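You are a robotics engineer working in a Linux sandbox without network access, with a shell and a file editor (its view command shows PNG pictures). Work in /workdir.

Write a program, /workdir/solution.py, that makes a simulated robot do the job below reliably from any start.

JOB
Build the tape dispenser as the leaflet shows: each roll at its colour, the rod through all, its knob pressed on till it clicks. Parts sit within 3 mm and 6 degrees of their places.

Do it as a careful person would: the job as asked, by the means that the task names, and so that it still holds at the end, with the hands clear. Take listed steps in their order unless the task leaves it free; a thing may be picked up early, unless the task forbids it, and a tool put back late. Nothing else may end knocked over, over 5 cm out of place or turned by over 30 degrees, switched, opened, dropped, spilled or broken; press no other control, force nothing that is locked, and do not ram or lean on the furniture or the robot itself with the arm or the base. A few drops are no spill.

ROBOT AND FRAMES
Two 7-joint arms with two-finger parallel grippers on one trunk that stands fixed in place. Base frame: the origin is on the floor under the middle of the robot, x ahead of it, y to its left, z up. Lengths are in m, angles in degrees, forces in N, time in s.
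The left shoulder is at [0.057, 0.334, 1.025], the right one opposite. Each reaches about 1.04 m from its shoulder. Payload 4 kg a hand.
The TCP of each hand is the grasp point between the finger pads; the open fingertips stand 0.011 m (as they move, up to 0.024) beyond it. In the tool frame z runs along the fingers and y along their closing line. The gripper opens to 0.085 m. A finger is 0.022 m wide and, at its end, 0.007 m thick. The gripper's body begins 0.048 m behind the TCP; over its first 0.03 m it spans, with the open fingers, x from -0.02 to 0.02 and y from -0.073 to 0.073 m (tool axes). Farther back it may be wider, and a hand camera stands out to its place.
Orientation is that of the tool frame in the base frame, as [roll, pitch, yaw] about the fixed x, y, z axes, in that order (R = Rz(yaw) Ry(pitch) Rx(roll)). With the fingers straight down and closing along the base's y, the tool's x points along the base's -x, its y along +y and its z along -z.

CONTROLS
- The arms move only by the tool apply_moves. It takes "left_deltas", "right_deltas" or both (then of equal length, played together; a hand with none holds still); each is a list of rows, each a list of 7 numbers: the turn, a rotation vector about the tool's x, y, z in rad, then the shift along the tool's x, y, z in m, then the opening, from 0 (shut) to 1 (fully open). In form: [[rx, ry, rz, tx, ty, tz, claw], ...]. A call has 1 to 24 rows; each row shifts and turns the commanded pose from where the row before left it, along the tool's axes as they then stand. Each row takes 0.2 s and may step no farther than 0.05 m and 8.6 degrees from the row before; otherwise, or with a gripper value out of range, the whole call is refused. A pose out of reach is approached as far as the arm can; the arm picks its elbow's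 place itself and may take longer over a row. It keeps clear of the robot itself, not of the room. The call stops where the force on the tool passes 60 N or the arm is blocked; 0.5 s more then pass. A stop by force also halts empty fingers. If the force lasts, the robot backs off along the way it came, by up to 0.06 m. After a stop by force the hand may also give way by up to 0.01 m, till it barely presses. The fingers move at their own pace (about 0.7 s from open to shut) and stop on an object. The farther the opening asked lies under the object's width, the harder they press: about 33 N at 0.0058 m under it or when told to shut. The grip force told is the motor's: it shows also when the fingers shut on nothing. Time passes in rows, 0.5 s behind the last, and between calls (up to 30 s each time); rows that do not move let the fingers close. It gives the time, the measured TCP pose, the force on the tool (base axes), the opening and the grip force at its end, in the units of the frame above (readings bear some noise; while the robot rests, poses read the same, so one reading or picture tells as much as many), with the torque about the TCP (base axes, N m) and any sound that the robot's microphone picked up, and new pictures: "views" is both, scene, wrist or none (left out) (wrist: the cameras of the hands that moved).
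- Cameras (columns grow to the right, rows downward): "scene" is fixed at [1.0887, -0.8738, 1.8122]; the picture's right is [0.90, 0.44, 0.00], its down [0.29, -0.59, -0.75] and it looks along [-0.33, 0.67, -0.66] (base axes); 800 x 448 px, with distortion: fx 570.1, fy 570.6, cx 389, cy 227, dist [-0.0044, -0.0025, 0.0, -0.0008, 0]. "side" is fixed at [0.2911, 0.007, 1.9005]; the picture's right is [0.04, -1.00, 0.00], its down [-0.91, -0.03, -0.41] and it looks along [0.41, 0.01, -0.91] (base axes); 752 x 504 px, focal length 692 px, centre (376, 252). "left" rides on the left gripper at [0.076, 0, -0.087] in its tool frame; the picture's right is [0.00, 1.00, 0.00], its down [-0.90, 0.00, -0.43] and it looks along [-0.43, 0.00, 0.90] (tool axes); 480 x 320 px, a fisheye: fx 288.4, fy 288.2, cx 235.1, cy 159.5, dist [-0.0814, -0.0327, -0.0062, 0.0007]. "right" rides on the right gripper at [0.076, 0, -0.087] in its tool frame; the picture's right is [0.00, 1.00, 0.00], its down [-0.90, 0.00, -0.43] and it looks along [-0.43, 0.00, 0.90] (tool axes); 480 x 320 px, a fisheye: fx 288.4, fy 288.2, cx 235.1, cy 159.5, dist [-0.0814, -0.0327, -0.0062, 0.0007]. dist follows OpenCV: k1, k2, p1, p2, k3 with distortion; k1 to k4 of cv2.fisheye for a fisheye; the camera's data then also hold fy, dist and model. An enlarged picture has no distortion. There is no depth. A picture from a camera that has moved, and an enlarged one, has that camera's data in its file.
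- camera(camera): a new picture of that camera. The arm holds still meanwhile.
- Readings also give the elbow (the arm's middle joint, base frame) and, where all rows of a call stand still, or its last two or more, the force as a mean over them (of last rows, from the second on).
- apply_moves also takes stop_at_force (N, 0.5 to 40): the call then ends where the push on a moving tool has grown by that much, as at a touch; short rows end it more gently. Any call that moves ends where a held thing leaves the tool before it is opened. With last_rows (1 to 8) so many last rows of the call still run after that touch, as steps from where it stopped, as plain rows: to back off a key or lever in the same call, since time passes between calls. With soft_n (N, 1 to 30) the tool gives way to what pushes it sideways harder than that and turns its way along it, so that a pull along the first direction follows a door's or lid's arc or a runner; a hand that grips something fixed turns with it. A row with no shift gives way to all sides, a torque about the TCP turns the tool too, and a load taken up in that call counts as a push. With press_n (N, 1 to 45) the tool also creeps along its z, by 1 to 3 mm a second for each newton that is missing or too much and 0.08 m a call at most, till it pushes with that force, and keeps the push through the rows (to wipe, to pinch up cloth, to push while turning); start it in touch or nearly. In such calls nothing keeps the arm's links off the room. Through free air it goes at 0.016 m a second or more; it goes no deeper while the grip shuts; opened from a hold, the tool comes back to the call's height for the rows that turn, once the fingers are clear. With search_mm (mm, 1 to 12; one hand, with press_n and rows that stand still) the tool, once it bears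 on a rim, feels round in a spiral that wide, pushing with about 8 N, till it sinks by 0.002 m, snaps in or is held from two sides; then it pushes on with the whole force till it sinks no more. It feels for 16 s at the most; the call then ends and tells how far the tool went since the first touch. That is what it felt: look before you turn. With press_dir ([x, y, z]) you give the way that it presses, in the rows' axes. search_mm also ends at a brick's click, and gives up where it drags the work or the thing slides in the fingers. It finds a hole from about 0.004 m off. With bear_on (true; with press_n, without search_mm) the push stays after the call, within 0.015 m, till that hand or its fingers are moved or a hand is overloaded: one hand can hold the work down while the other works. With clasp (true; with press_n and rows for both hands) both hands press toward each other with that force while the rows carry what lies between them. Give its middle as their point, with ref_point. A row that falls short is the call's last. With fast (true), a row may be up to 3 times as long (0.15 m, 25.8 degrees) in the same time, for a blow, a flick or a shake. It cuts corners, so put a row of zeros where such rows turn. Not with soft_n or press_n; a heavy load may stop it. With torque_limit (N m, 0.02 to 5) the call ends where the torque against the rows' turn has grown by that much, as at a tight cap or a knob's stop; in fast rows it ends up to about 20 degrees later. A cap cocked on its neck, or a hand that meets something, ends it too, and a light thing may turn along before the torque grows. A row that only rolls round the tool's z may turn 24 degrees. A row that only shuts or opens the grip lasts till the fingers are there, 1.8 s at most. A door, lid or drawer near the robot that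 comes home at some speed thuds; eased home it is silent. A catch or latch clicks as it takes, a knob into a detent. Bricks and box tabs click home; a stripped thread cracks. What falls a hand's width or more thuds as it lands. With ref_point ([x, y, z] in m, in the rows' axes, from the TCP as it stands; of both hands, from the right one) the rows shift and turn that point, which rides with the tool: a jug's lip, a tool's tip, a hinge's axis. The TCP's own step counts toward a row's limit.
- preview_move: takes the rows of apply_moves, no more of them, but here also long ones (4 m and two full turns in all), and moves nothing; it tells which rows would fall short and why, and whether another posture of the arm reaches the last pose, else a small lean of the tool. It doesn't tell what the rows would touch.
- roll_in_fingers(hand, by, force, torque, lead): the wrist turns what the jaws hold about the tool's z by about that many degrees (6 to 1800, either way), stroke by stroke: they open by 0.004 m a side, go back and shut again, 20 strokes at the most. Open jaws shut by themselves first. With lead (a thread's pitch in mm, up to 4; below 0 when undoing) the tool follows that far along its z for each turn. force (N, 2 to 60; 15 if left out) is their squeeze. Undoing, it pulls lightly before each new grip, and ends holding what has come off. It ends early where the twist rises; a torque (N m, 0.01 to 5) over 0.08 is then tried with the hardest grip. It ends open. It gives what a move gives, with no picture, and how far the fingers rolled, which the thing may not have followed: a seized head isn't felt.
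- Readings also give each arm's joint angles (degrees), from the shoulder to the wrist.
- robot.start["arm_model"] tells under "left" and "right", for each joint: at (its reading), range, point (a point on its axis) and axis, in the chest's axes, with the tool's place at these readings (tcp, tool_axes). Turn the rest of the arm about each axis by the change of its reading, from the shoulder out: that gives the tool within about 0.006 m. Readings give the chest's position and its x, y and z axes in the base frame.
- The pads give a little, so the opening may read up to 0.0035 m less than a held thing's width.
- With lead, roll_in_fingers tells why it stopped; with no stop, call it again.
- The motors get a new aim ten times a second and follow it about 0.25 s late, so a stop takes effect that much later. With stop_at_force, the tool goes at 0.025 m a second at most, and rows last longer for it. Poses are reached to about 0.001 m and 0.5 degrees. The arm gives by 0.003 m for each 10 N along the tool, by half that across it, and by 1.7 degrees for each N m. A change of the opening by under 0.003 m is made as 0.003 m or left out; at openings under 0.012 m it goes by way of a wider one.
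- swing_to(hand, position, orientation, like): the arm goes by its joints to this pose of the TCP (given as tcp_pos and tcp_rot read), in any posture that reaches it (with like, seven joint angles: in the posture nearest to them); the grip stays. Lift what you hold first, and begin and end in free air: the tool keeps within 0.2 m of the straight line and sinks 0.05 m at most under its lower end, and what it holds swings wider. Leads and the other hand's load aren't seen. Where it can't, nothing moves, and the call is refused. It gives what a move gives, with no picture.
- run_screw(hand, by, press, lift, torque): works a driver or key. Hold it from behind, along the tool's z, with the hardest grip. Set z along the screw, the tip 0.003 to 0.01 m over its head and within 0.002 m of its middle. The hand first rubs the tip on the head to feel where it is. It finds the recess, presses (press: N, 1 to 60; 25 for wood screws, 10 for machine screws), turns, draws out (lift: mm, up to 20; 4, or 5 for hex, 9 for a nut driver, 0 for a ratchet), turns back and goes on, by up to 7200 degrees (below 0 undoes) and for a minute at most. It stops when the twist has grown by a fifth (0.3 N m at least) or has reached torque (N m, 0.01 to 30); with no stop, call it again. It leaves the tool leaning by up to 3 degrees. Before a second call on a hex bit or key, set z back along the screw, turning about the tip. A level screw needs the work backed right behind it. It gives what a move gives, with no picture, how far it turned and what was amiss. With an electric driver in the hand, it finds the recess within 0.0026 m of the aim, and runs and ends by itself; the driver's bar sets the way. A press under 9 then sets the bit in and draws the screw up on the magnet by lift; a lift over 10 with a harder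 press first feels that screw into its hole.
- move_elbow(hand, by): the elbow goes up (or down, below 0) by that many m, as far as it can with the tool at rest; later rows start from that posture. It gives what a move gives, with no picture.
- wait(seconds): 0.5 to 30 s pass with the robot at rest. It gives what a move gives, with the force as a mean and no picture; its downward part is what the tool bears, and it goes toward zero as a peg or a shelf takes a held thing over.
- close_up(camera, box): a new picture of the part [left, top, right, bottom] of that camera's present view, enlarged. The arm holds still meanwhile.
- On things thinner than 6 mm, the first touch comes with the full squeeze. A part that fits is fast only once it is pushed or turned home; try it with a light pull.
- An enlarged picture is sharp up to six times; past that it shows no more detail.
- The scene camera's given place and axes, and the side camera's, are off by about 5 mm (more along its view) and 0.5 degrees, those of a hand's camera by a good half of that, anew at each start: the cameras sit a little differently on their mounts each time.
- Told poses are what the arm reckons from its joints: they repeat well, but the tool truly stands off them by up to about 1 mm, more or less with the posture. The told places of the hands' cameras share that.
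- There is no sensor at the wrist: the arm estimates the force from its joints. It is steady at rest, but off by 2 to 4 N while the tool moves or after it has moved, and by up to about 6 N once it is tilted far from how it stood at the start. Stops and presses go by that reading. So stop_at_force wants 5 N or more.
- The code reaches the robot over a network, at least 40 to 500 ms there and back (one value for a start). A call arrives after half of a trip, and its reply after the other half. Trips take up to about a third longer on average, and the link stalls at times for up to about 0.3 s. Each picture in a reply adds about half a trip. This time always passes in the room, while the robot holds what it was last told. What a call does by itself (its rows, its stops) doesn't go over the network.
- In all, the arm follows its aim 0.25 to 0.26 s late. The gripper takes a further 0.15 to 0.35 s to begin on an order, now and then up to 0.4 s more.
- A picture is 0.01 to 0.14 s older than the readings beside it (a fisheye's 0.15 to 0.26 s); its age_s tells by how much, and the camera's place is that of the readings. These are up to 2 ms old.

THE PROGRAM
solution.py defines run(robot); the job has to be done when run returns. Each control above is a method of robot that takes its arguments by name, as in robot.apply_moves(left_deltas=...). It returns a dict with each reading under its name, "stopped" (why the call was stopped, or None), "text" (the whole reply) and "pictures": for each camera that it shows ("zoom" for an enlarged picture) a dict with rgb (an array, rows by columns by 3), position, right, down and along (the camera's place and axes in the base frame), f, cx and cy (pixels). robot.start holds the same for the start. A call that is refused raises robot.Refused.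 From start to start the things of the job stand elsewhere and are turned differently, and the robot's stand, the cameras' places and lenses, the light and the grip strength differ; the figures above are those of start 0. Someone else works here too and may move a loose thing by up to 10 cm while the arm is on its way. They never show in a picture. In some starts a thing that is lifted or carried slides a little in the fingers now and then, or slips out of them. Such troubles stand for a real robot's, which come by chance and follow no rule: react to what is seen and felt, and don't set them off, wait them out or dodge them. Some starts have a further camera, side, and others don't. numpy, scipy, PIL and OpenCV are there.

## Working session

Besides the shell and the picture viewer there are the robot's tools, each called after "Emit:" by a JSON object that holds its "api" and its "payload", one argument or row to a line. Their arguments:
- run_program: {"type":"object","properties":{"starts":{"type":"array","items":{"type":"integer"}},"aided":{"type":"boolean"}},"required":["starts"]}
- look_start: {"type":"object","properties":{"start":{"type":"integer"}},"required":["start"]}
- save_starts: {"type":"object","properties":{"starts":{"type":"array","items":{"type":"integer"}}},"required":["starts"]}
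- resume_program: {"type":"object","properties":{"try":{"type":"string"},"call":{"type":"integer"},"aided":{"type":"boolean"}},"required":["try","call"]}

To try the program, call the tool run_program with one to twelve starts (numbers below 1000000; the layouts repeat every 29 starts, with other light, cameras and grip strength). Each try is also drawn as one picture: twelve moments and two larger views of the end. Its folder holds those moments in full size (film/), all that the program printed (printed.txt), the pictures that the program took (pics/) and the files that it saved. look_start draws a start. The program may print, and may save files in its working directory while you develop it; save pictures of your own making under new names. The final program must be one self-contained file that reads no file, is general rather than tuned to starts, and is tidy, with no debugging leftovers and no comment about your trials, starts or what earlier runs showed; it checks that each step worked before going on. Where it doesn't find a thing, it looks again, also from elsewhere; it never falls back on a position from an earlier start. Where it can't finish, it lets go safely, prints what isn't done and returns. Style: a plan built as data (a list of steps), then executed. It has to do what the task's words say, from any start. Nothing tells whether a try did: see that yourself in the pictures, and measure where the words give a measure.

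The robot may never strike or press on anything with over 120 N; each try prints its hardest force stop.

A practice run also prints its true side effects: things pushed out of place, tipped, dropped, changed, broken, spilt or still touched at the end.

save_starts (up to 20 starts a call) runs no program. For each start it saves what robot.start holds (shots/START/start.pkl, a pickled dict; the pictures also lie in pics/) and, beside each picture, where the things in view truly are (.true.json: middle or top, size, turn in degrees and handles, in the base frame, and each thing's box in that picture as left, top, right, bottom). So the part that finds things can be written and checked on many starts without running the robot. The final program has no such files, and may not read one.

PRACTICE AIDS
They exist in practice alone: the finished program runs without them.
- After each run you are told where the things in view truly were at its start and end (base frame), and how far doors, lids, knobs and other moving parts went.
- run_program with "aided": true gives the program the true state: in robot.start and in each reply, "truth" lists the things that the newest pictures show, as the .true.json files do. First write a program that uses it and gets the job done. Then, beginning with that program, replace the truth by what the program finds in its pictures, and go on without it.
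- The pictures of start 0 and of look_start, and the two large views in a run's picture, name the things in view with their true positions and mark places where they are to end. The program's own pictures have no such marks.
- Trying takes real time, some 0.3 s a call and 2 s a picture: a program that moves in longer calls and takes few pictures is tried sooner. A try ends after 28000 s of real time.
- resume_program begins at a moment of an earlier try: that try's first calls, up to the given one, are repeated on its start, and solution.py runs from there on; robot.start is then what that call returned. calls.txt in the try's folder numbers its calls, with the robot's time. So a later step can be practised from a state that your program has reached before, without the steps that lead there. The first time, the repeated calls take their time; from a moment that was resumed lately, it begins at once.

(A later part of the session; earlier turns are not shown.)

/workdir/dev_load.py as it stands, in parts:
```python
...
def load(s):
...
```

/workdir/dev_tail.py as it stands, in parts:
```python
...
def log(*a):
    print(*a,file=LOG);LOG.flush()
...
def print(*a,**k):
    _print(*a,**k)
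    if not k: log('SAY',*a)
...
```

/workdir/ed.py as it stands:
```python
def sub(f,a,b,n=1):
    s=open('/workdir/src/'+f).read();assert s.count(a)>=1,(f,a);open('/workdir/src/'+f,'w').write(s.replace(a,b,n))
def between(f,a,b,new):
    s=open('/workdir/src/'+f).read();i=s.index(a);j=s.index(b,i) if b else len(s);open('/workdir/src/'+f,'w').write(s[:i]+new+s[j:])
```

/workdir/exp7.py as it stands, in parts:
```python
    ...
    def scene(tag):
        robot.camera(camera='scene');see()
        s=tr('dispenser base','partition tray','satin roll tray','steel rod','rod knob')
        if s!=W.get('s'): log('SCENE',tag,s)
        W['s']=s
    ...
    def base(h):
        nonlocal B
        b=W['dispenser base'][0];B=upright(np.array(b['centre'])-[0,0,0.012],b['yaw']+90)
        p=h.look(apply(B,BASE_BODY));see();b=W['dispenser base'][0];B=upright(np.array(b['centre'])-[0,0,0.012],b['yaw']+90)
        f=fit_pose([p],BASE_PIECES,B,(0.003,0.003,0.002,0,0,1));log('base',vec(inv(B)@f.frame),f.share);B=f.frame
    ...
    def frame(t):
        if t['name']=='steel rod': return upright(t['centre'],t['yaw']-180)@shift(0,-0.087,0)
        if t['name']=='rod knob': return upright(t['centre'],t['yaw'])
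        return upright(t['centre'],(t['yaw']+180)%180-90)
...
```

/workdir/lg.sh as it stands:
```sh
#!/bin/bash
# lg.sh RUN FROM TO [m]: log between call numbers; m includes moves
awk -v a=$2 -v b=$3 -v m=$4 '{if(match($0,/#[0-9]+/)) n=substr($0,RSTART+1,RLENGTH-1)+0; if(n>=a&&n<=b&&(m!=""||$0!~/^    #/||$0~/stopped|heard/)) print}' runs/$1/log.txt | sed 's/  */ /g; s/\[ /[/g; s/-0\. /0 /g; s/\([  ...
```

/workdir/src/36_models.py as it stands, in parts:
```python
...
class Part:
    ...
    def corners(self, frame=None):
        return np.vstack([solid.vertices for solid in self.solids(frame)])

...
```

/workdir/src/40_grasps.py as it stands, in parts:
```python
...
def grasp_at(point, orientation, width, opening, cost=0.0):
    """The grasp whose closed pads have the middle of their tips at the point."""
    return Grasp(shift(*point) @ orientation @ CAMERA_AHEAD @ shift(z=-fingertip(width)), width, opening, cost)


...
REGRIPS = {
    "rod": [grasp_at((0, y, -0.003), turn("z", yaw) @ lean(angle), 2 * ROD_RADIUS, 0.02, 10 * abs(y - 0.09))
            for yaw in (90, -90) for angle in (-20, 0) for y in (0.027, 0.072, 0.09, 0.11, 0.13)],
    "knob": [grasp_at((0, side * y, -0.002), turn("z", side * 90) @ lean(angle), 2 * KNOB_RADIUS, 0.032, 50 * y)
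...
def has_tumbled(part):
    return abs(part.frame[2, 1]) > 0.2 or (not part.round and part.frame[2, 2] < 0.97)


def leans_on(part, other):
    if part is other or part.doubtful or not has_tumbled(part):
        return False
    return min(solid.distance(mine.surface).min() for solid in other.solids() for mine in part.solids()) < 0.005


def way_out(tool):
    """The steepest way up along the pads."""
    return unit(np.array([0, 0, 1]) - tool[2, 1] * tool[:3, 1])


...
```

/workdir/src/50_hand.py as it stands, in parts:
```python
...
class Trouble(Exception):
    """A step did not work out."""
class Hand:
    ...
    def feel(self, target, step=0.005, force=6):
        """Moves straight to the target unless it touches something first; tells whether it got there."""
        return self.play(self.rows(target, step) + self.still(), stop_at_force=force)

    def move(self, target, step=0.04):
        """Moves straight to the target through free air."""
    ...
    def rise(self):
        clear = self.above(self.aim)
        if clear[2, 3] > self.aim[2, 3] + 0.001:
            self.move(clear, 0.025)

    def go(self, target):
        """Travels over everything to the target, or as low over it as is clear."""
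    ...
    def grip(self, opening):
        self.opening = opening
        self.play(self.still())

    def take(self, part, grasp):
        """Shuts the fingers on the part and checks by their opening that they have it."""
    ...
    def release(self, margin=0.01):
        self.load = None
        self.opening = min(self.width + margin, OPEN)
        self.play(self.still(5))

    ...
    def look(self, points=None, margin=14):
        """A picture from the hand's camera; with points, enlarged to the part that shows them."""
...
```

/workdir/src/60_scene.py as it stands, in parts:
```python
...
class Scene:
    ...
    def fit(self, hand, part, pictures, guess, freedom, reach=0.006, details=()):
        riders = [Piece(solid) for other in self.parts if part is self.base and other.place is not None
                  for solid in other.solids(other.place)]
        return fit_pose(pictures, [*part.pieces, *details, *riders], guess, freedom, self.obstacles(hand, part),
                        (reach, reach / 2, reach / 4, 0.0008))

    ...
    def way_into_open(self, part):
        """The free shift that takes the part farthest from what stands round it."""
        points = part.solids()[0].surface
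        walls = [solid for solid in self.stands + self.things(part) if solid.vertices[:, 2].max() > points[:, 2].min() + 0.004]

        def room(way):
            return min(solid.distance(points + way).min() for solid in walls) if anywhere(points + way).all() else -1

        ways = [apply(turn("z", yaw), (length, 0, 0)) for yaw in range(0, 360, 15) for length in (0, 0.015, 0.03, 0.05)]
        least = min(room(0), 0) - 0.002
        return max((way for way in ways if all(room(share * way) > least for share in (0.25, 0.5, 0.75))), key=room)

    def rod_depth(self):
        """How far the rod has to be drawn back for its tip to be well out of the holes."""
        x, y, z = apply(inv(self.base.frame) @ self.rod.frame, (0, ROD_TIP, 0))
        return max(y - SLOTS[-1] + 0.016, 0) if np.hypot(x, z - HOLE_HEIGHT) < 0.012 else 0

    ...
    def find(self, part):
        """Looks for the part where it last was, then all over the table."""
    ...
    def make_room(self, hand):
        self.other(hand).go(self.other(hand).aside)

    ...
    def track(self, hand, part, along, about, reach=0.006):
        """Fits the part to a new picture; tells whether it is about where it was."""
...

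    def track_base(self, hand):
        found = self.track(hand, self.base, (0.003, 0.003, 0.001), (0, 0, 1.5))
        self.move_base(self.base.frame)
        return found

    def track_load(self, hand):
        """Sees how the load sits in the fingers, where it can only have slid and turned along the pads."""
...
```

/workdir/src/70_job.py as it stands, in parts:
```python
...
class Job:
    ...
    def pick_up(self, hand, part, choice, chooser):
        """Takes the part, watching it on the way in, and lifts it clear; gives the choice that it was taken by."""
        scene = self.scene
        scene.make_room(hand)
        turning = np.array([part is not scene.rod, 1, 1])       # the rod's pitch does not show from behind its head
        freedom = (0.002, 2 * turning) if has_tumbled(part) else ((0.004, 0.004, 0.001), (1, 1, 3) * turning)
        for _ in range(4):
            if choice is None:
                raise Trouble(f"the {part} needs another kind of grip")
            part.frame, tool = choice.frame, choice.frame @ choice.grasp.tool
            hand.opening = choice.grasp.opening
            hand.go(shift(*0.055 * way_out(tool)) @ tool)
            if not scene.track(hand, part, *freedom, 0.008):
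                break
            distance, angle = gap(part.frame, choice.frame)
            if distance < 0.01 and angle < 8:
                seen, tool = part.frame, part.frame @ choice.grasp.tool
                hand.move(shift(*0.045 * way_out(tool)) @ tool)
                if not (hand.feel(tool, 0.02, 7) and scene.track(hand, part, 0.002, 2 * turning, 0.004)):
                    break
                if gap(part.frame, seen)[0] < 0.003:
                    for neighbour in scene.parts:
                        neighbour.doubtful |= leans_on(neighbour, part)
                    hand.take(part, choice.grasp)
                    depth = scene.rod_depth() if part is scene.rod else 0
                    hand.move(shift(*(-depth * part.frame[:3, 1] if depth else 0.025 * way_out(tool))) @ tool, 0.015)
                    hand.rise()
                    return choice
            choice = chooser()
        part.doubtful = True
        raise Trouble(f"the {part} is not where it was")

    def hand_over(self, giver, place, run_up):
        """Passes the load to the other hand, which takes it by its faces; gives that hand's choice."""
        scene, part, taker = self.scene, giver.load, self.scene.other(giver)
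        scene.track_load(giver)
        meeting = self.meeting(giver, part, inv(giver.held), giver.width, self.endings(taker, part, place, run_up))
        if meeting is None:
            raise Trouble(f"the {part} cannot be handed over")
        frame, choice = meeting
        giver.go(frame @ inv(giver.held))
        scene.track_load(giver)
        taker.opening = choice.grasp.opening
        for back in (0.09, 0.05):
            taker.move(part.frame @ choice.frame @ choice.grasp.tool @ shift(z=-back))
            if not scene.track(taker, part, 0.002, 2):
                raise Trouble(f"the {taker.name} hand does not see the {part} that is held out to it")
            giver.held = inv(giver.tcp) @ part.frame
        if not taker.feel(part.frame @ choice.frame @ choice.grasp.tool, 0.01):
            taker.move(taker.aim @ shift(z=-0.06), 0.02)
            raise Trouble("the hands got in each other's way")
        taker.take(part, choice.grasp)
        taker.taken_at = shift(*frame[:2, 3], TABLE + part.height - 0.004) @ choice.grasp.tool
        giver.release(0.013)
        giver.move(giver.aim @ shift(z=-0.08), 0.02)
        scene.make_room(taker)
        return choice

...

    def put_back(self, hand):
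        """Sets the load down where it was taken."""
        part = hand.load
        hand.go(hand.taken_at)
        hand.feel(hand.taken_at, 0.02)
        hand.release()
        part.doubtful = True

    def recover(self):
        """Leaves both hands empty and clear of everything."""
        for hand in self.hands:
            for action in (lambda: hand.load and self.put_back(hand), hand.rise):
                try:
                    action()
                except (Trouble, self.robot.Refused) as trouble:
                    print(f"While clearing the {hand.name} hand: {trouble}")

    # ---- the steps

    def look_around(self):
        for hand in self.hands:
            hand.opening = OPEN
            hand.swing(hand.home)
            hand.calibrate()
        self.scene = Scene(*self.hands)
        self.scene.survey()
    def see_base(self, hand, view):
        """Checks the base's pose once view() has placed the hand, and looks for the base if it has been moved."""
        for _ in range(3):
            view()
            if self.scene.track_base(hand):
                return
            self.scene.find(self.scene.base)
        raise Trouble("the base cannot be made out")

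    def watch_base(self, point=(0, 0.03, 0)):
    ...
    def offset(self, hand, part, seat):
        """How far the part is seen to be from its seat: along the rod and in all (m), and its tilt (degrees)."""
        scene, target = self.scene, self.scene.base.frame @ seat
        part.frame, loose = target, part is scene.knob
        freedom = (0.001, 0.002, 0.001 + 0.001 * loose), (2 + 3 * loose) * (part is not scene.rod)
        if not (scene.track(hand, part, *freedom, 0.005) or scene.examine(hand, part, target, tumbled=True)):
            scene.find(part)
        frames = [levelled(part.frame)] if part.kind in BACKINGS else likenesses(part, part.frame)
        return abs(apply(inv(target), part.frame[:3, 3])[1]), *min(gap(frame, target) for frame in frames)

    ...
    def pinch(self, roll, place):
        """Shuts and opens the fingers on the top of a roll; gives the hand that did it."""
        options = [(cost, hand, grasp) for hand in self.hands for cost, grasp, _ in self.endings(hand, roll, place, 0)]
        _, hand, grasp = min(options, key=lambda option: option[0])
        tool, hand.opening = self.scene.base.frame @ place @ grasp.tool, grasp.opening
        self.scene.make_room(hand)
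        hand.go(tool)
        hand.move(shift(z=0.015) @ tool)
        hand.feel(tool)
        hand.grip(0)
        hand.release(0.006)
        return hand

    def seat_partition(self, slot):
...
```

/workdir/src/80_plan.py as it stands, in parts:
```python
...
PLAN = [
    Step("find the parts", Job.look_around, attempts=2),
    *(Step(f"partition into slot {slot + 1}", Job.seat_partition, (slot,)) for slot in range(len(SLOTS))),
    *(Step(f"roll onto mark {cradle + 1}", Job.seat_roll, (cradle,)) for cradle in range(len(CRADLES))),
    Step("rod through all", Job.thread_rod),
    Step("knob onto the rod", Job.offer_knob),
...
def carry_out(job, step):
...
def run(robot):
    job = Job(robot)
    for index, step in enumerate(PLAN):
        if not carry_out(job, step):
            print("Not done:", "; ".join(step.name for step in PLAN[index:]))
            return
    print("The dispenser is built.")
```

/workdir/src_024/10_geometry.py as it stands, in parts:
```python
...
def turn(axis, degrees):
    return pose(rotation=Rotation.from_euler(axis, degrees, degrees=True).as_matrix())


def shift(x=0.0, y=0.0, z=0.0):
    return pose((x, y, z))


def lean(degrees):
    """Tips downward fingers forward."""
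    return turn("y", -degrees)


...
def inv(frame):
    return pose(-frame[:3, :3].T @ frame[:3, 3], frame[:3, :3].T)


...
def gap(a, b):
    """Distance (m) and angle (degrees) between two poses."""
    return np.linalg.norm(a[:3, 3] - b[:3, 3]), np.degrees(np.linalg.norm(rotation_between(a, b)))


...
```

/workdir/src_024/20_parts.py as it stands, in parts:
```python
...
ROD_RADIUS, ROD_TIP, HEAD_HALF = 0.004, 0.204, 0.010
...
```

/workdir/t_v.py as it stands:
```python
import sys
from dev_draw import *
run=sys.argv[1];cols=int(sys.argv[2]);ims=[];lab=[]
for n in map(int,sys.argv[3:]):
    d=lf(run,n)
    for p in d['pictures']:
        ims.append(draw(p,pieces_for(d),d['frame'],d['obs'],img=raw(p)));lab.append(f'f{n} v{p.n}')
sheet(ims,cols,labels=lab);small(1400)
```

```bash
cd /workdir && grep -B24 -m1 "does not go in" runs/025_start24/log.txt | sed 's/  */ /g; s/ q \[[^]]*\]//; s/the force on the tool changed by as much as.*/TOUCH/' | cut -c1-170; echo; grep -B8 -A12 -m1 "knob does not sit" runs/025_start24/log.txt | sed 's/  */ /g; s/ q \[[^]]*\]//' | cut -c1-170; echo;  grep -B22 -m1 "roll does not sit" runs/025_start21/log.txt | sed 's/  */ /g; s/ q \[[^]]*\]//' | cut -c1-170
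```

```text
 #110 f47 v[42] track_load partition 1.00/1.00/92 d [ 0. -0. 7.1 0. 0.8 -0. ] err [-0.8 0.5 -1.2] yaw -0.4 tilt 1
 #110 f48 v[42] track_load partition 1.00/1.00/92 d [-0. -0. 15. 0. 0.9 -0. ] err [-0.8 0.5 -1.2] yaw -0.4 tilt 1
 #111 t173.2 apply r p [615.4 95.3 878.9] F [-0.8, -0.8, 0.3] w 0.0059
 #112 t175.0 apply r p [703.6 95.5 877.8] F [1.9, -0.8, 0.1] w 0.0059
 #113 t176.8 apply r p [704.4 96.4 824.7] F [0.4, -2.8, -0.9] w 0.0059
 #114 t178.3 feel r p [704.8 96.3 813.6] F [-1.2, -2.6, 0.3] w 0.0059 stopped in row 5 (right hand): TOUCH
 #115 t180.0 apply r p [705.1 95.8 879.2] F [-0.2, -3.1, -1.0] w 0.0059
 #116 t181.8 apply r p [614.5 95.9 879. ] F [2.6, -1.9, -0.9] w 0.0059
 #117 f49 v[43] track_base base 0.91/0.80/462 d [ 1.5 0.5 0.1 0. 0. -0.4] err [-0.1 0.2 -0.1] yaw 0.3 tilt 0
 #118 f50 v[44] track_load partition 1.00/1.00/92 d [-0.1 0. -0.1 -0. 0.2 -0. ] err [-1.5 -0.1 -1.3] yaw -0.3 tilt 1
 #118 f51 v[44] track_load partition 1.00/1.00/92 d [-0.3 0. 7.9 -0. 0.3 -0. ] err [-1.6 -0.1 -1.3] yaw -0.3 tilt 1
 #118 f52 v[44] track_load partition 1.00/1.00/92 d [-0.4 0. 15.9 -0. 0.3 -0. ] err [-1.6 -0.1 -1.3] yaw -0.3 tilt 1
 #119 t184.0 apply r p [706.1 96.2 878.4] F [0.2, -2.2, -0.3] w 0.0059
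 #120 t185.8 apply r p [705.8 96. 825.4] F [0.4, -3.7, 2.3] w 0.0059
 #121 t187.4 feel r p [706.4 96.8 813.6] F [-0.1, -2.0, 1.7] w 0.0059 stopped in row 5 (right hand): TOUCH
 #122 t189.2 apply r p [705.7 96.1 878. ] F [0.0, -1.8, 0.4] w 0.0059
 #123 t190.9 apply r p [615.9 96.8 879.5] F [0.8, -0.8, 0.7] w 0.0059
 #124 f53 v[45] track_base base 0.90/0.82/461 d [ 0.8 -1.1 -0. 0. 0. 0.2] err [-0.3 0.1 -0.1] yaw 0.5 tilt 0
 #125 f54 v[46] track_load partition 0.99/0.99/89 d [-0.2 0. -0.3 -0. -0.5 0. ] err [-2.2 0.8 -1. ] yaw 0.4 tilt 3
 #125 f55 v[46] track_load partition 1.00/1.00/90 d [-0.3 0. 7.7 -0. -0.4 0. ] err [-2.2 0.8 -1. ] yaw 0.4 tilt 3
 #125 f56 v[46] track_load partition 1.00/1.00/90 d [-0.5 0.1 15.7 -0.1 -0.5 0. ] err [-2.2 0.8 -1. ] yaw 0.4 tilt 3
 #126 t193.2 apply r p [707.3 94.7 878.3] F [-0.6, -1.7, -0.9] w 0.0059
 #127 t194.9 apply r p [706.9 94.7 825.1] F [-0.2, -1.4, -0.6] w 0.0059
 #128 t196.5 feel r p [707. 95.2 812.9] F [-0.1, -1.8, 0.9] w 0.0059 stopped in row 5 (right hand): TOUCH
SAY partition into slot 2: the partition does not go in

 #666 f265 v[214] track_base base 0.96/0.88/490 d [0.1 0.4 0.1 0. 0. 0. ] err [ 0.2 -0.2 0.2] yaw -0.3 tilt 0
 #667 t1082.0 apply l p [649.5 111.4 934.3] F [-0.2, 2.7, -0.9] w 0.0605
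 #668 f266 v[215] offset roll 1.00/1.00/127 d [-0.1 0.2 0.6 -0.4 0. 0. ] err [ 0.5 -0.6 0.8] yaw -0.3 tilt 7
 #669 t1083.5 apply l p [649.1 144.2 936.9] F [0.9, 1.3, 0.6] w 0.0605
 #670 f267 v[216] track_base base 0.95/0.86/448 d [-0.2 -0.2 -0. 0. 0. -0. ] err [ 0. -0.5 0.2] yaw -0.3 tilt 0
 #671 t1084.5 apply l p [649.1 144.2 936.8] F [1.1, 1.3, 0.5] w 0.0605
 #672 f268 v[217] offset knob 0.72/0.58/51 d [-0.6 0.9 -4.1 1.4 0. -0.8] err [ 1. -0.4 -3.8] yaw -0.2 tilt 90
 hole 0.20
SAY last look at rod, rolls and knob: the knob does not sit in its place
 state 12
 #673 t1087.8 apply l p [ 480. 459.9 1030.4] F [1.2, 0.1, 0.0] w 0.0605
 #674 t1091.4 apply r p [646.6 -57.1 933.1] F [2.1, -3.0, 1.2] w 0.0608
 #675 f269 v[218] track_base base 0.97/0.93/456 d [-0.2 1.1 0.3 0. 0. 0.1] err [-0.1 0.6 0.5] yaw -0.3 tilt 0
 #676 t1092.4 apply r p [646.6 -57.3 933.2] F [2.0, -3.0, 1.3] w 0.0608
 #677 f270 v[219] offset rod 0.94/0.92/45 d [-2.1 0.6 0.5 0. 0. 0. ] err [-0.2 0.4 1. ] yaw 0.7 tilt 90
 #678 t1096.1 apply r p [ 480.3 -460.6 1030.4] F [0.4, -1.2, 0.2] w 0.0608
 #679 t1100.1 apply l p [648.4 -25.6 934.8] F [0.9, 2.7, -0.8] w 0.0605
 #680 f271 v[220] track_base base 0.96/0.90/492 d [ 0.3 -0.7 -0.3 0. 0. -0.1] err [ 0.1 -0.1 0.3] yaw -0.4 tilt 0
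 #681 t1101.1 apply l p [648.3 -25.5 934.9] F [0.7, 2.7, -0.7] w 0.0605
 #682 f272 v[221] offset roll 0.98/0.91/125 d [-0.1 -0.2 0.5 -0.1 0. 0. ] err [0.6 0.3 0.8] yaw -0.4 tilt 127
 #683 t1102.7 apply l p [648. 7.7 935. ] F [0.2, 3.6, 1.2] w 0.0605

 #266 t458.1 apply l p [693.2 151.9 894.5] F [1.0, 0.7, 2.3] w 0.02
 #267 t459.6 apply l p [693.2 151.5 879.7] F [0.6, 1.5, 3.0] w 0.02
 #268 t462.8 feel l p [692.9 151.9 828.9] F [1.6, 0.1, 4.0] w 0.02
 #269 t464.9 apply l p [693. 151.8 829.2] F [1.6, 0.0, 3.2] w 0.0265
 #270 t466.4 apply l p [692.8 151. 850.3] F [0.6, 1.0, 2.6] w 0.0265
 #271 t467.9 apply l p [692.8 151. 850.1] F [0.7, 0.9, 2.6] w 0.0605
 #272 f104 v[90] offset roll 0.95/0.71/122 d [ 0.1 -3.5 0.4 -0.4 0. -0.5] err [-0.3 0.3 0.2] yaw 0.3 tilt 144
 #273 t469.6 apply l p [693.6 151.4 849.3] F [0.7, 0.7, 2.6] w 0.0363
 #274 t471.1 apply l p [693.5 151.3 844. ] F [1.7, 0.0, 3.6] w 0.0363
 #275 t472.6 feel l p [693.2 151.3 828.7] F [0.2, -0.3, 1.7] w 0.0363
 #276 t474.1 apply l p [693.2 151.3 829. ] F [0.0, -0.1, 1.9] w 0.02
 #277 t476.2 apply l p [693.2 151.3 829. ] F [0.2, -0.2, 1.5] w 0.0265
 #278 t477.7 apply l p [692.9 151.6 849.8] F [0.4, 0.5, 2.4] w 0.0265
 #279 t479.0 apply l p [692.9 151.6 849.8] F [0.4, 0.5, 2.3] w 0.0605
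 #280 f105 v[91] offset roll 0.95/0.72/122 d [ 0.1 -3.4 0.8 -0.3 0. -0.3] err [-0.4 -0.6 0.6] yaw 0.5 tilt 143
 #281 t480.8 apply l p [693.1 151.8 844.1] F [0.9, -0.2, 2.8] w 0.0363
 #282 t482.5 feel l p [692.8 151. 828.9] F [0.7, 0.8, 1.7] w 0.0363
 #283 t484.0 apply l p [693.8 151.5 829.1] F [0.9, 1.4, 1.6] w 0.02
 #284 t486.1 apply l p [693.4 151.4 829.3] F [1.2, 1.4, 1.4] w 0.0265
 #285 t487.6 apply l p [693.5 150.4 850.5] F [1.7, -0.7, 0.5] w 0.0265
 #286 t489.1 apply l p [693.4 150.4 850.4] F [1.7, -0.6, 0.5] w 0.0605
 #287 f106 v[92] offset roll 0.91/0.60/117 d [ 0.1 -3.4 0.8 -0.7 0. -0.8] err [-0.3 -0.6 0.6] yaw -0.0 tilt 144
SAY roll onto mark 1: the white roll does not sit in its place
```

```bash
cd /workdir && W=170 ./lg.sh 025_start21 250 335 | head -50; python t_v.py 025_start21 3 104 105 106
```

```text
 #251 f92 v[84] track_load roll 0.56/0.15/80 d [-0.1 -0.4 0.6 0.8 0 -0.7] err [-0.1 -0.1 0.1] yaw 14.2 t90
 #251 f93 v[84] track_load roll 0.54/0.15/79 d [-0.2 7.6 0.7 0.8 0 -0.7] err [-0.1 -0.1 0.1] yaw 11.9 t90
 #251 f94 v[84] track_load roll 0.54/0.16/77 d [-0.2 15.6 0.7 0.5 0 -0.6] err [-0.1 0 0.1] yaw 34.9 t90
 #253 f95 v[85] track_load roll 0.42/0.15/59 d [0 0.2 -0.3 -0.3 0 0.7] err [0.5 -0.3 0.1] yaw -0.1 t131
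 #253 f96 v[85] track_load roll 0.46/0.14/59 d [-2.4 8.9 -0.8 15.6 0 10.8] err [-2.7 -5.5 -1.3] yaw -13.3 t131
 #253 f97 v[85] track_load roll 0.48/0.13/68 d [-5.4 9.8 -4. 12.4 0 9.6] err [-4.9 -3.4 -6.1] yaw -12.0 t131
 #255 f98 v[86] hand_over roll 0.57/0.34/112 d [0.5 0.7 2.4 -1.1 0 0.3] err [-0.6 -2.5 -1.1] yaw -0.4 t131
 #257 f99 v[87] hand_over roll 0.70/0.38/140 d [-0.3 -0.1 -0.4 0.1 0 -0.1] err [-0.8 -2.1 -0.9] yaw -0.2 t131
 #264 f100 v[88] track_base base 0.92/0.86/386 d [-0.3 -0.3 -0.2 0 0. -0.1] err [-0.5 -0.1 -0.2] yaw -0.2 t0
 #265 f101 v[89] track_load roll 0.34/0.07/28 d [0.3 0.1 3.1 0.2 0 -0.2] err [0.3 -0.6 0.8] yaw -0.2 t151
 #265 f102 v[89] track_load roll 0.36/0.07/29 d [0.2 0.1 10.9 0.1 0 -0.2] err [0.2 -0.6 0.7] yaw -0.2 t151
 #265 f103 v[89] track_load roll 0.36/0.06/28 d [0.1 0.1 18.9 0.1 0 -0.2] err [0.2 -0.6 0.7] yaw -0.2 t151
 #272 f104 v[90] offset roll 0.95/0.71/122 d [0.1 -3.5 0.4 -0.4 0 -0.5] err [-0.3 0.3 0.2] yaw 0.3 t144
 #280 f105 v[91] offset roll 0.95/0.72/122 d [0.1 -3.4 0.8 -0.3 0 -0.3] err [-0.4 -0.6 0.6] yaw 0.5 t143
 #287 f106 v[92] offset roll 0.91/0.60/117 d [0.1 -3.4 0.8 -0.7 0 -0.8] err [-0.3 -0.6 0.6] yaw -0.0 t144
SAY roll onto mark 1: the white roll does not sit in its place
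 state 5
 #290 f107 v[93] pick_up roll 0.97/0.81/123 d [-0.2 -0.1 0.1 0.1 0 0 ] err [-0.5 -0.7 0.7] yaw -0.1 t144
 #293 f108 v[94] pick_up roll 0.77/0.63/99 d [0.1 -0.5 0 -0.4 0 0.4] err [-0.2 -1.1 0.6] yaw 0.3 t144
 #298 f109 v[95] track_base base 0.93/0.81/418 d [0.1 0 0.1 0 0. 0 ] err [-0.4 -0.1 -0.1] yaw -0.2 t0
 #299 f110 v[96] track_load roll 0.41/0.22/35 d [0.3 0 1.6 0 0 0 ] err [0.7 0.2 2.3] yaw -0.4 t143
 #299 f111 v[96] track_load roll 0.42/0.40/36 d [0.3 0 9.7 -0.1 0 0 ] err [0.7 0.2 2.4] yaw -0.3 t143
 #299 f112 v[96] track_load roll 0.43/0.31/37 d [0.4 0 17.7 0 0. 0.1] err [0.7 0.2 2.4] yaw -0.3 t143
 #306 f113 v[97] offset roll 0.98/0.94/126 d [0.3 0.6 0.8 -0.1 0 0.1] err [-0.2 0.4 0.8] yaw -0.1 t144
STEP #306 roll onto mark 2
 #308 f114 v[98] pick_up roll 1.00/1.00/127 d [-0.2 0.7 0.2 -0.1 0 1.1] err [-0.4 0.2 0.2] yaw 0.5 t3
 #311 f115 v[99] pick_up roll 0.99/0.95/128 d [0 -0.1 0.1 0 0 -0.1] err [-0.4 0.2 0.2] yaw 0.4 t3
 #316 f116 v[100] track_base base 0.91/0.82/441 d [0.3 0.3 0 0 0. 0 ] err [-0.2 0.3 -0.1] yaw -0.2 t0
 #317 f117 v[101] track_load roll 0.99/0.95/78 d [0.1 -0.1 0 -0.1 0 0 ] err [0.2 -0.1 0.1] yaw 0.4 t3
 #317 f118 v[101] track_load roll 0.99/0.95/78 d [0.1 0 8. -0.1 0 0 ] err [0.2 -0.1 0.1] yaw 0.4 t3
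 #317 f119 v[101] track_load roll 0.99/0.95/78 d [0.1 0 16. -0.1 0 0 ] err [0.2 -0.1 0.1] yaw 0.4 t3
 #324 f120 v[102] offset roll 0.99/0.96/127 d [-0.2 0.2 0.7 -0.3 0 -0.2] err [0.1 -0.2 0.6] yaw -0.3 t3
STEP #324 roll onto mark 3
 #326 f121 v[103] pick_up roll 0.99/0.96/126 d [-0.7 0.1 0.5 0 0 -0.7] err [0.1 0.2 0.5] yaw 0.6 t3
 #329 f122 v[104] pick_up roll 0.99/0.95/128 d [0.1 0 -0.3 0.3 0 -0.1] err [0.2 0.2 0.2] yaw 0.5 t3
 #334 f123 v[105] track_base base 0.92/0.81/410 d [0.2 -0.4 0.2 0 0. 0 ] err [0.1 0 0.1] yaw -0.1 t0
 #335 f124 v[106] track_load roll 0.99/0.95/79 d [0.4 0 -0.6 -0.1 0 0 ] err [0.3 0 -0.5] yaw -0.3 t3
 #335 f125 v[106] track_load roll 0.99/0.95/79 d [0.4 0 7.4 -0.1 0 0 ] err [0.3 0 -0.6] yaw -0.4 t3
 #335 f126 v[106] track_load roll 0.99/0.95/79 d [0.4 0 15.4 -0.1 0 -0.1] err [0.3 0 -0.6] yaw -0.4 t3
```

View /workdir/tmp/a.png

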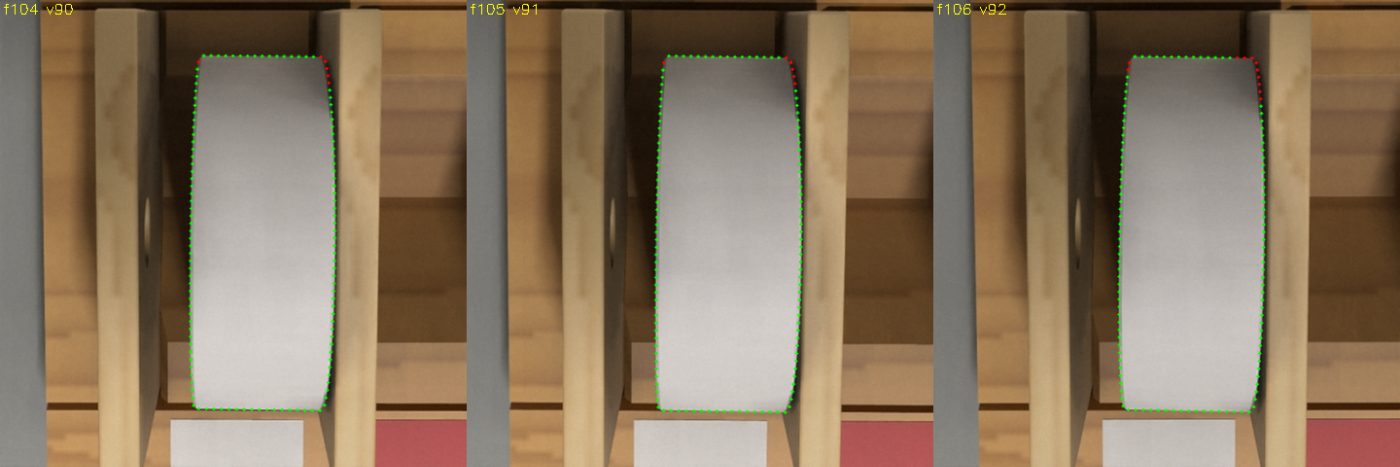

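```bash
cd /workdir && python - <<'E'
from ed import *
# confirming look
sub('60_scene.py','''    def track_base(self, hand):''','''    def has_stayed(self, hand, part):
        """Whether the part is still between the open fingers, which may shade much of it."""
        return self.fit(hand, part, [hand.look(part.corners())], part.frame, part.freedom(0.002, 2), 0.004).share > 0.3

    def track_base(self, hand):''')
between('70_job.py','''        turning = np.array([part is not scene.rod''','''    def hand_over(''','''        turning = np.array([part is not scene.rod, 1, 1])       # the rod's pitch does not show from behind its head
        freedom = (0.002, 2 * turning) if has_tumbled(part) else ((0.004, 0.004, 0.001), (1, 1, 3) * turning)
        for _ in range(4):
            if choice is None:
                raise Trouble(f"the {part} needs another kind of grip")
            part.frame, tool = choice.frame, choice.frame @ choice.grasp.tool
            hand.opening = choice.grasp.opening
            hand.go(shift(*0.055 * way_out(tool)) @ tool)
            if not scene.track(hand, part, *freedom, 0.008):
                break
            distance, angle = gap(part.frame, choice.frame)
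            if distance < 0.01 and angle < 8:
                tool = part.frame @ choice.grasp.tool
                hand.move(shift(*0.045 * way_out(tool)) @ tool)
                if not (hand.feel(tool, 0.02, 7) and scene.has_stayed(hand, part)):
                    break
                for neighbour in scene.parts:
                    neighbour.doubtful |= leans_on(neighbour, part)
                hand.take(part, choice.grasp)
                depth = scene.rod_depth() if part is scene.rod else 0
                way = -depth * part.frame[:3, 1] * (1, 1, 0) if depth else 0.025 * way_out(tool)
                hand.move(shift(*way) @ tool, 0.015)
                hand.rise()
                return choice
            choice = chooser()
        part.doubtful = True
        raise Trouble(f"the {part} is not where it was")

''')
sub('70_job.py','''        if not taker.feel(part.frame @ choice.frame @ choice.grasp.tool, 0.01):
            taker.move(taker.aim @ shift(z=-0.06), 0.02)
            raise Trouble("the hands got in each other's way")
        taker.take(part, choice.grasp)
''','''        try:
            if not taker.feel(part.frame @ choice.frame @ choice.grasp.tool, 0.01):
                raise Trouble("the hands got in each other's way")
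            taker.take(part, choice.grasp)
        except Trouble:
            taker.move(taker.aim @ shift(z=-0.06), 0.02)
            raise
''')
between('70_job.py','''    def put_back(''','''    # ---- the steps''','''    def put_back(self, hand):
        """Sets the hand's load, if it has one, down where it was taken."""
        if hand.load:
            self.scene.make_room(hand)
            hand.go(hand.taken_at)
            hand.feel(hand.taken_at, 0.02)
            hand.load.doubtful = True
            hand.release()

    def recover(self):
        """Leaves both hands empty and clear of everything."""
        for action, hand in itertools.product([self.put_back, Hand.rise] * 2, self.hands):
            try:
                action(hand)
            except (Trouble, self.robot.Refused) as trouble:
                print(f"While clearing the {hand.name} hand: {trouble}")

''')
sub('70_job.py','''            self.scene.find(self.scene.base)
        raise Trouble("the base cannot''','''            self.scene.find(self.scene.base)
            self.scene.make_room(hand)
        raise Trouble("the base cannot''')
sub('70_job.py','''        for _ in range(3):
            self.see_base(hand, lambda: hand.go(scene.base.frame @ place @ shift(x=-0.09) @ grasp.tool))
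            scene.track_load(hand)
            tool = scene.base.frame @ place @ inv(hand.held)
''','''        for ahead in (0, -0.0015, 0.0015):
            self.see_base(hand, lambda: hand.go(scene.base.frame @ place @ shift(x=-0.09) @ grasp.tool))
            scene.track_load(hand)
            tool = scene.base.frame @ place @ shift(x=ahead) @ inv(hand.held)
''')
sub('70_job.py','part.frame, loose = target, part is scene.knob\n','part.frame, loose = target, part is scene.knob and part.place is None\n')
sub('70_job.py','''        """Shuts and opens the fingers on the top of a roll; gives the hand that did it."""''','''        """Lifts a roll a little by its top, which centres it, and lets it go; gives the hand that did it."""''')
sub('70_job.py','''        hand.grip(0)
        hand.release(0.006)
        return hand''','''        hand.grip(0)
        hand.move(shift(z=0.004) @ tool)
        hand.release(0.006)
        return hand''')
sub('60_scene.py','for length in (0, 0.015, 0.03, 0.05)]','for length in (0, 0.015, 0.03)]')
sub('40_grasps.py','''    "rod": [grasp_at((0, y, -0.003), turn("z", yaw) @ lean(angle), 2 * ROD_RADIUS, 0.02, 10 * abs(y - 0.09))
            for yaw in (90, -90) for angle in (-20, 0) for y in (0.027, 0.072, 0.09, 0.11, 0.13)],''','''    "rod": [grasp_at((0, y, z), turn("z", yaw) @ lean(angle), 2 * ROD_RADIUS, 0.02, 10 * abs(y - 0.09) + cost)
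            for yaw in (90, -90) for angle in (-20, 0) for y in (0.027, 0.072, 0.09, 0.11, 0.13)
            for z, cost in ((-0.0055, 0), (-0.003, 0.7))],''')
sub('80_plan.py','''            print("Not done:", "; ".join(step.name for step in PLAN[index:]))
            return''','''            carry_out(job, PLAN[-1])
            print("Not done:", "; ".join(step.name for step in PLAN[index:-1] or [step]))
            return''')
E
cat > exp12.py <<'E'

RNG=np.random.default_rng()
_li=Job.lower_in;DONE=set()
def lower_in(self,hand,place,seat):
    p=hand.load
    if p.kind=='roll' and id(p) not in DONE:
        DONE.add(id(p));d=RNG.choice([-1,1])*RNG.uniform(0.002,0.0038);log('OFFSET',d*1e3);place=shift(y=d)@place
    return _li(self,hand,place,seat)
Job.lower_in=lower_in
_both=Job.both;MUTE=[1]
_pk=Job.press_knob
def both(self,along,count,**o):
    if MUTE[0] and o.get('press_n',0)>6: o['press_n']=6
    return _both(self,along,count,**o)
Job.both=both
def press_knob(self):
    try: _pk(self)
    finally: MUTE[0]=0
PLAN[14].action=press_knob
E
./mk.sh exp12.py
```

```text
1784 solution.py
```

Emit:
{"api": "run_program", "payload": {
  "starts": [23,22,19],
  "aided": true
}}

```text
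start 23: the program ran to its end; ended at 774 s after 461 calls; force stops 0; side effects: none; picture: runs/026_start23/film.png
truly, at the start (base frame, m): dispenser base middle [0.721, 0.084, 0.752], turned -82.0 degrees; partition middle [0.699, 0.457, 0.771], turned -79.0 degrees; partition middle [0.707, 0.42, 0.771], turned -79.0 degrees; partition middle [0.714, 0.383, 0.771], turned -79.0 degrees; partition middle [0.722, 0.345, 0.771], turned -79.0 degrees; partition middle [0.729, 0.308, 0.771], turned -79.0 degrees; partition middle [0.737, 0.271, 0.771], turned -79.0 degrees; satin roll middle [0.742, -0.24, 0.772], turned -73.0 degrees; satin roll middle [0.697, -0.094, 0.772], turned -73.0 degrees; satin roll middle [0.757, -0.289, 0.772], turned -73.0 degrees; satin roll middle [0.727, -0.191, 0.772], turned -73.0 degrees; satin roll middle [0.712, -0.143, 0.772], turned -73.0 degrees; steel rod middle [0.636, -0.22, 0.758], turned -163.0 degrees; rod knob middle [0.637, 0.301, 0.755], turned 11.0 degrees; satin roll tray middle [0.69, -0.203, 0.749], turned -73.0 degrees; partition tray middle [0.684, 0.357, 0.748], turned -79.0 degrees
truly, at the end (base frame, m): dispenser base middle [0.725, 0.084, 0.752], turned -82.0 degrees; partition middle [0.737, -0.002, 0.775], turned -82.0 degrees; partition middle [0.732, 0.032, 0.775], turned -82.0 degrees; partition middle [0.727, 0.066, 0.775], turned -82.0 degrees; partition middle [0.722, 0.101, 0.775], turned -82.0 degrees; partition middle [0.718, 0.135, 0.775], turned -82.0 degrees; partition middle [0.713, 0.169, 0.775], turned -82.0 degrees; satin roll middle [0.715, 0.153, 0.782], turned -82.0 degrees; satin roll middle [0.72, 0.116, 0.782], turned -82.0 degrees; satin roll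 middle [0.725, 0.083, 0.782], turned -82.0 degrees; satin roll middle [0.73, 0.049, 0.782], turned -83.0 degrees; satin roll middle [0.735, 0.014, 0.782], turned -82.0 degrees; steel rod middle [0.724, 0.081, 0.785], turned -172.0 degrees; rod knob middle [0.709, 0.186, 0.785], turned 8.0 degrees; partition tray middle [0.684, 0.357, 0.748], turned -78.0 degrees; yellow t-shirt middle [0.778, -0.556, 0.77], its own corners (two of the hem, then the upper outer ends) [[0.767, -0.524, 0.749], [0.76, -0.55, 0.741], [0.692, -0.614, 0.741], [0.878, -0.529, 0.742]], the middle of its top edge [0.795, -0.6, 0.742], 21% lying open
knob pressed till it clicks: the knob did not click
The dispenser is built.

start 22: the program ran to its end; ended at 778 s after 498 calls; force stops 0; side effects: none; picture: runs/026_start22/film.png
truly, at the start (base frame, m): dispenser base middle [0.709, 0.193, 0.752], turned -111.0 degrees; partition middle [0.735, 0.555, 0.771], turned -90.0 degrees; partition middle [0.735, 0.517, 0.771], turned -90.0 degrees; partition middle [0.735, 0.479, 0.771], turned -90.0 degrees; partition middle [0.735, 0.441, 0.771], turned -90.0 degrees; partition middle [0.735, 0.403, 0.771], turned -90.0 degrees; partition middle [0.735, 0.365, 0.771], turned -90.0 degrees; satin roll middle [0.708, -0.137, 0.772], turned -91.0 degrees; satin roll middle [0.71, 0.016, 0.772], turned -91.0 degrees; satin roll middle [0.707, -0.188, 0.772], turned -91.0 degrees; satin roll middle [0.709, -0.086, 0.772], turned -91.0 degrees; satin roll middle [0.71, -0.035, 0.772], turned -91.0 degrees; steel rod middle [0.614, -0.086, 0.758], turned 179.0 degrees; rod knob middle [0.644, 0.414, 0.755], turned 0.0 degrees; partition tray middle [0.7, 0.46, 0.748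], turned -90.0 degrees; satin roll tray middle [0.67, -0.086, 0.749], turned -91.0 degrees
truly, at the end (base frame, m): dispenser base middle [0.712, 0.194, 0.752], turned -110.0 degrees; partition middle [0.682, 0.113, 0.775], turned -110.0 degrees; partition middle [0.694, 0.145, 0.775], turned -110.0 degrees; partition middle [0.706, 0.178, 0.775], turned -110.0 degrees; partition middle [0.718, 0.211, 0.775], turned -110.0 degrees; partition middle [0.73, 0.243, 0.775], turned -110.0 degrees; partition middle [0.742, 0.276, 0.775], turned -110.0 degrees; satin roll middle [0.735, 0.258, 0.782], turned -110.0 degrees; satin roll middle [0.724, 0.227, 0.782], turned -111.0 degrees; satin roll middle [0.713, 0.196, 0.782], turned -110.0 degrees; satin roll middle [0.7, 0.161, 0.782], turned -110.0 degrees; satin roll middle [0.689, 0.13, 0.782], turned -110.0 degrees; steel rod middle [0.71, 0.19, 0.785], turned 159.0 degrees; rod knob middle [0.748, 0.289, 0.785], turned 154.0 degrees; partition tray middle [0.7, 0.457, 0.748], turned -90.0 degrees; yellow t-shirt middle [0.778, -0.456, 0.77], its own corners (two of the hem, then the upper outer ends) [[0.767, -0.424, 0.749], [0.76, -0.45, 0.741], [0.692, -0.514, 0.741], [0.878, -0.429, 0.742]], the middle of its top edge [0.795, -0.5, 0.742], 21% lying open
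partition into slot 4: the partition slipped out of the left hand
knob pressed till it clicks: the knob did not click
The dispenser is built.

start 19: the program ran to its end; ended at 797 s after 458 calls; force stops 0; side effects: none; picture: runs/026_start19/film.png
truly, at the start (base frame, m): dispenser base middle [0.723, 0.109, 0.752], turned -91.0 degrees; partition middle [0.735, 0.455, 0.771], turned -90.0 degrees; partition middle [0.735, 0.417, 0.771], turned -90.0 degrees; partition middle [0.735, 0.379, 0.771], turned -90.0 degrees; partition middle [0.735, 0.341, 0.771], turned -90.0 degrees; partition middle [0.735, 0.303, 0.771], turned -90.0 degrees; partition middle [0.735, 0.265, 0.771], turned -90.0 degrees; satin roll middle [0.706, -0.245, 0.772], turned -89.0 degrees; satin roll middle [0.704, -0.092, 0.772], turned -89.0 degrees; satin roll middle [0.706, -0.296, 0.772], turned -89.0 degrees; satin roll middle [0.705, -0.194, 0.772], turned -89.0 degrees; satin roll middle [0.704, -0.143, 0.772], turned -89.0 degrees; steel rod middle [0.61, -0.196, 0.758], turned -179.0 degrees; rod knob middle [0.643, 0.314, 0.755], turned 0.0 degrees; satin roll tray middle [0.666, -0.194, 0.749], turned -89.0 degrees
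truly, at the end (base frame, m): dispenser base middle [0.724, 0.109, 0.752], turned -91.0 degrees; partition middle [0.722, 0.022, 0.775], turned -91.0 degrees; partition middle [0.723, 0.057, 0.775], turned -91.0 degrees; partition middle [0.723, 0.091, 0.775], turned -91.0 degrees; partition middle [0.724, 0.126, 0.775], turned -91.0 degrees; partition middle [0.724, 0.16, 0.775], turned -91.0 degrees; partition middle [0.724, 0.195, 0.775], turned -91.0 degrees; satin roll middle [0.724, 0.179, 0.782], turned -91.0 degrees; satin roll middle [0.724, 0.145, 0.782], turned -91.0 degrees; satin roll middle [0.724, 0.11, 0.782], turned -90.0 degrees; satin roll middle [0.723, 0.072, 0.782], turned -91.0 degrees; satin roll middle [0.723, 0.04, 0.782], turned -90.0 degrees; steel rod middle [0.723, 0.104, 0.785], turned 179.0 degrees; rod knob middle [0.724, 0.21, 0.785], turned -1.0 degrees; partition tray middle [0.7, 0.36, 0.748], turned -90.0 degrees; yellow t-shirt middle [0.778, -0.556, 0.77], its own corners (two of the hem, then the upper outer ends) [[0.767, -0.524, 0.749], [0.76, -0.55, 0.741], [0.692, -0.614, 0.741], [0.878, -0.529, 0.742]], the middle of its top edge [0.795, -0.6, 0.742], 21% lying open
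knob onto the rod: the knob is not where it was
knob pressed till it clicks: the knob did not click
The dispenser is built.
```

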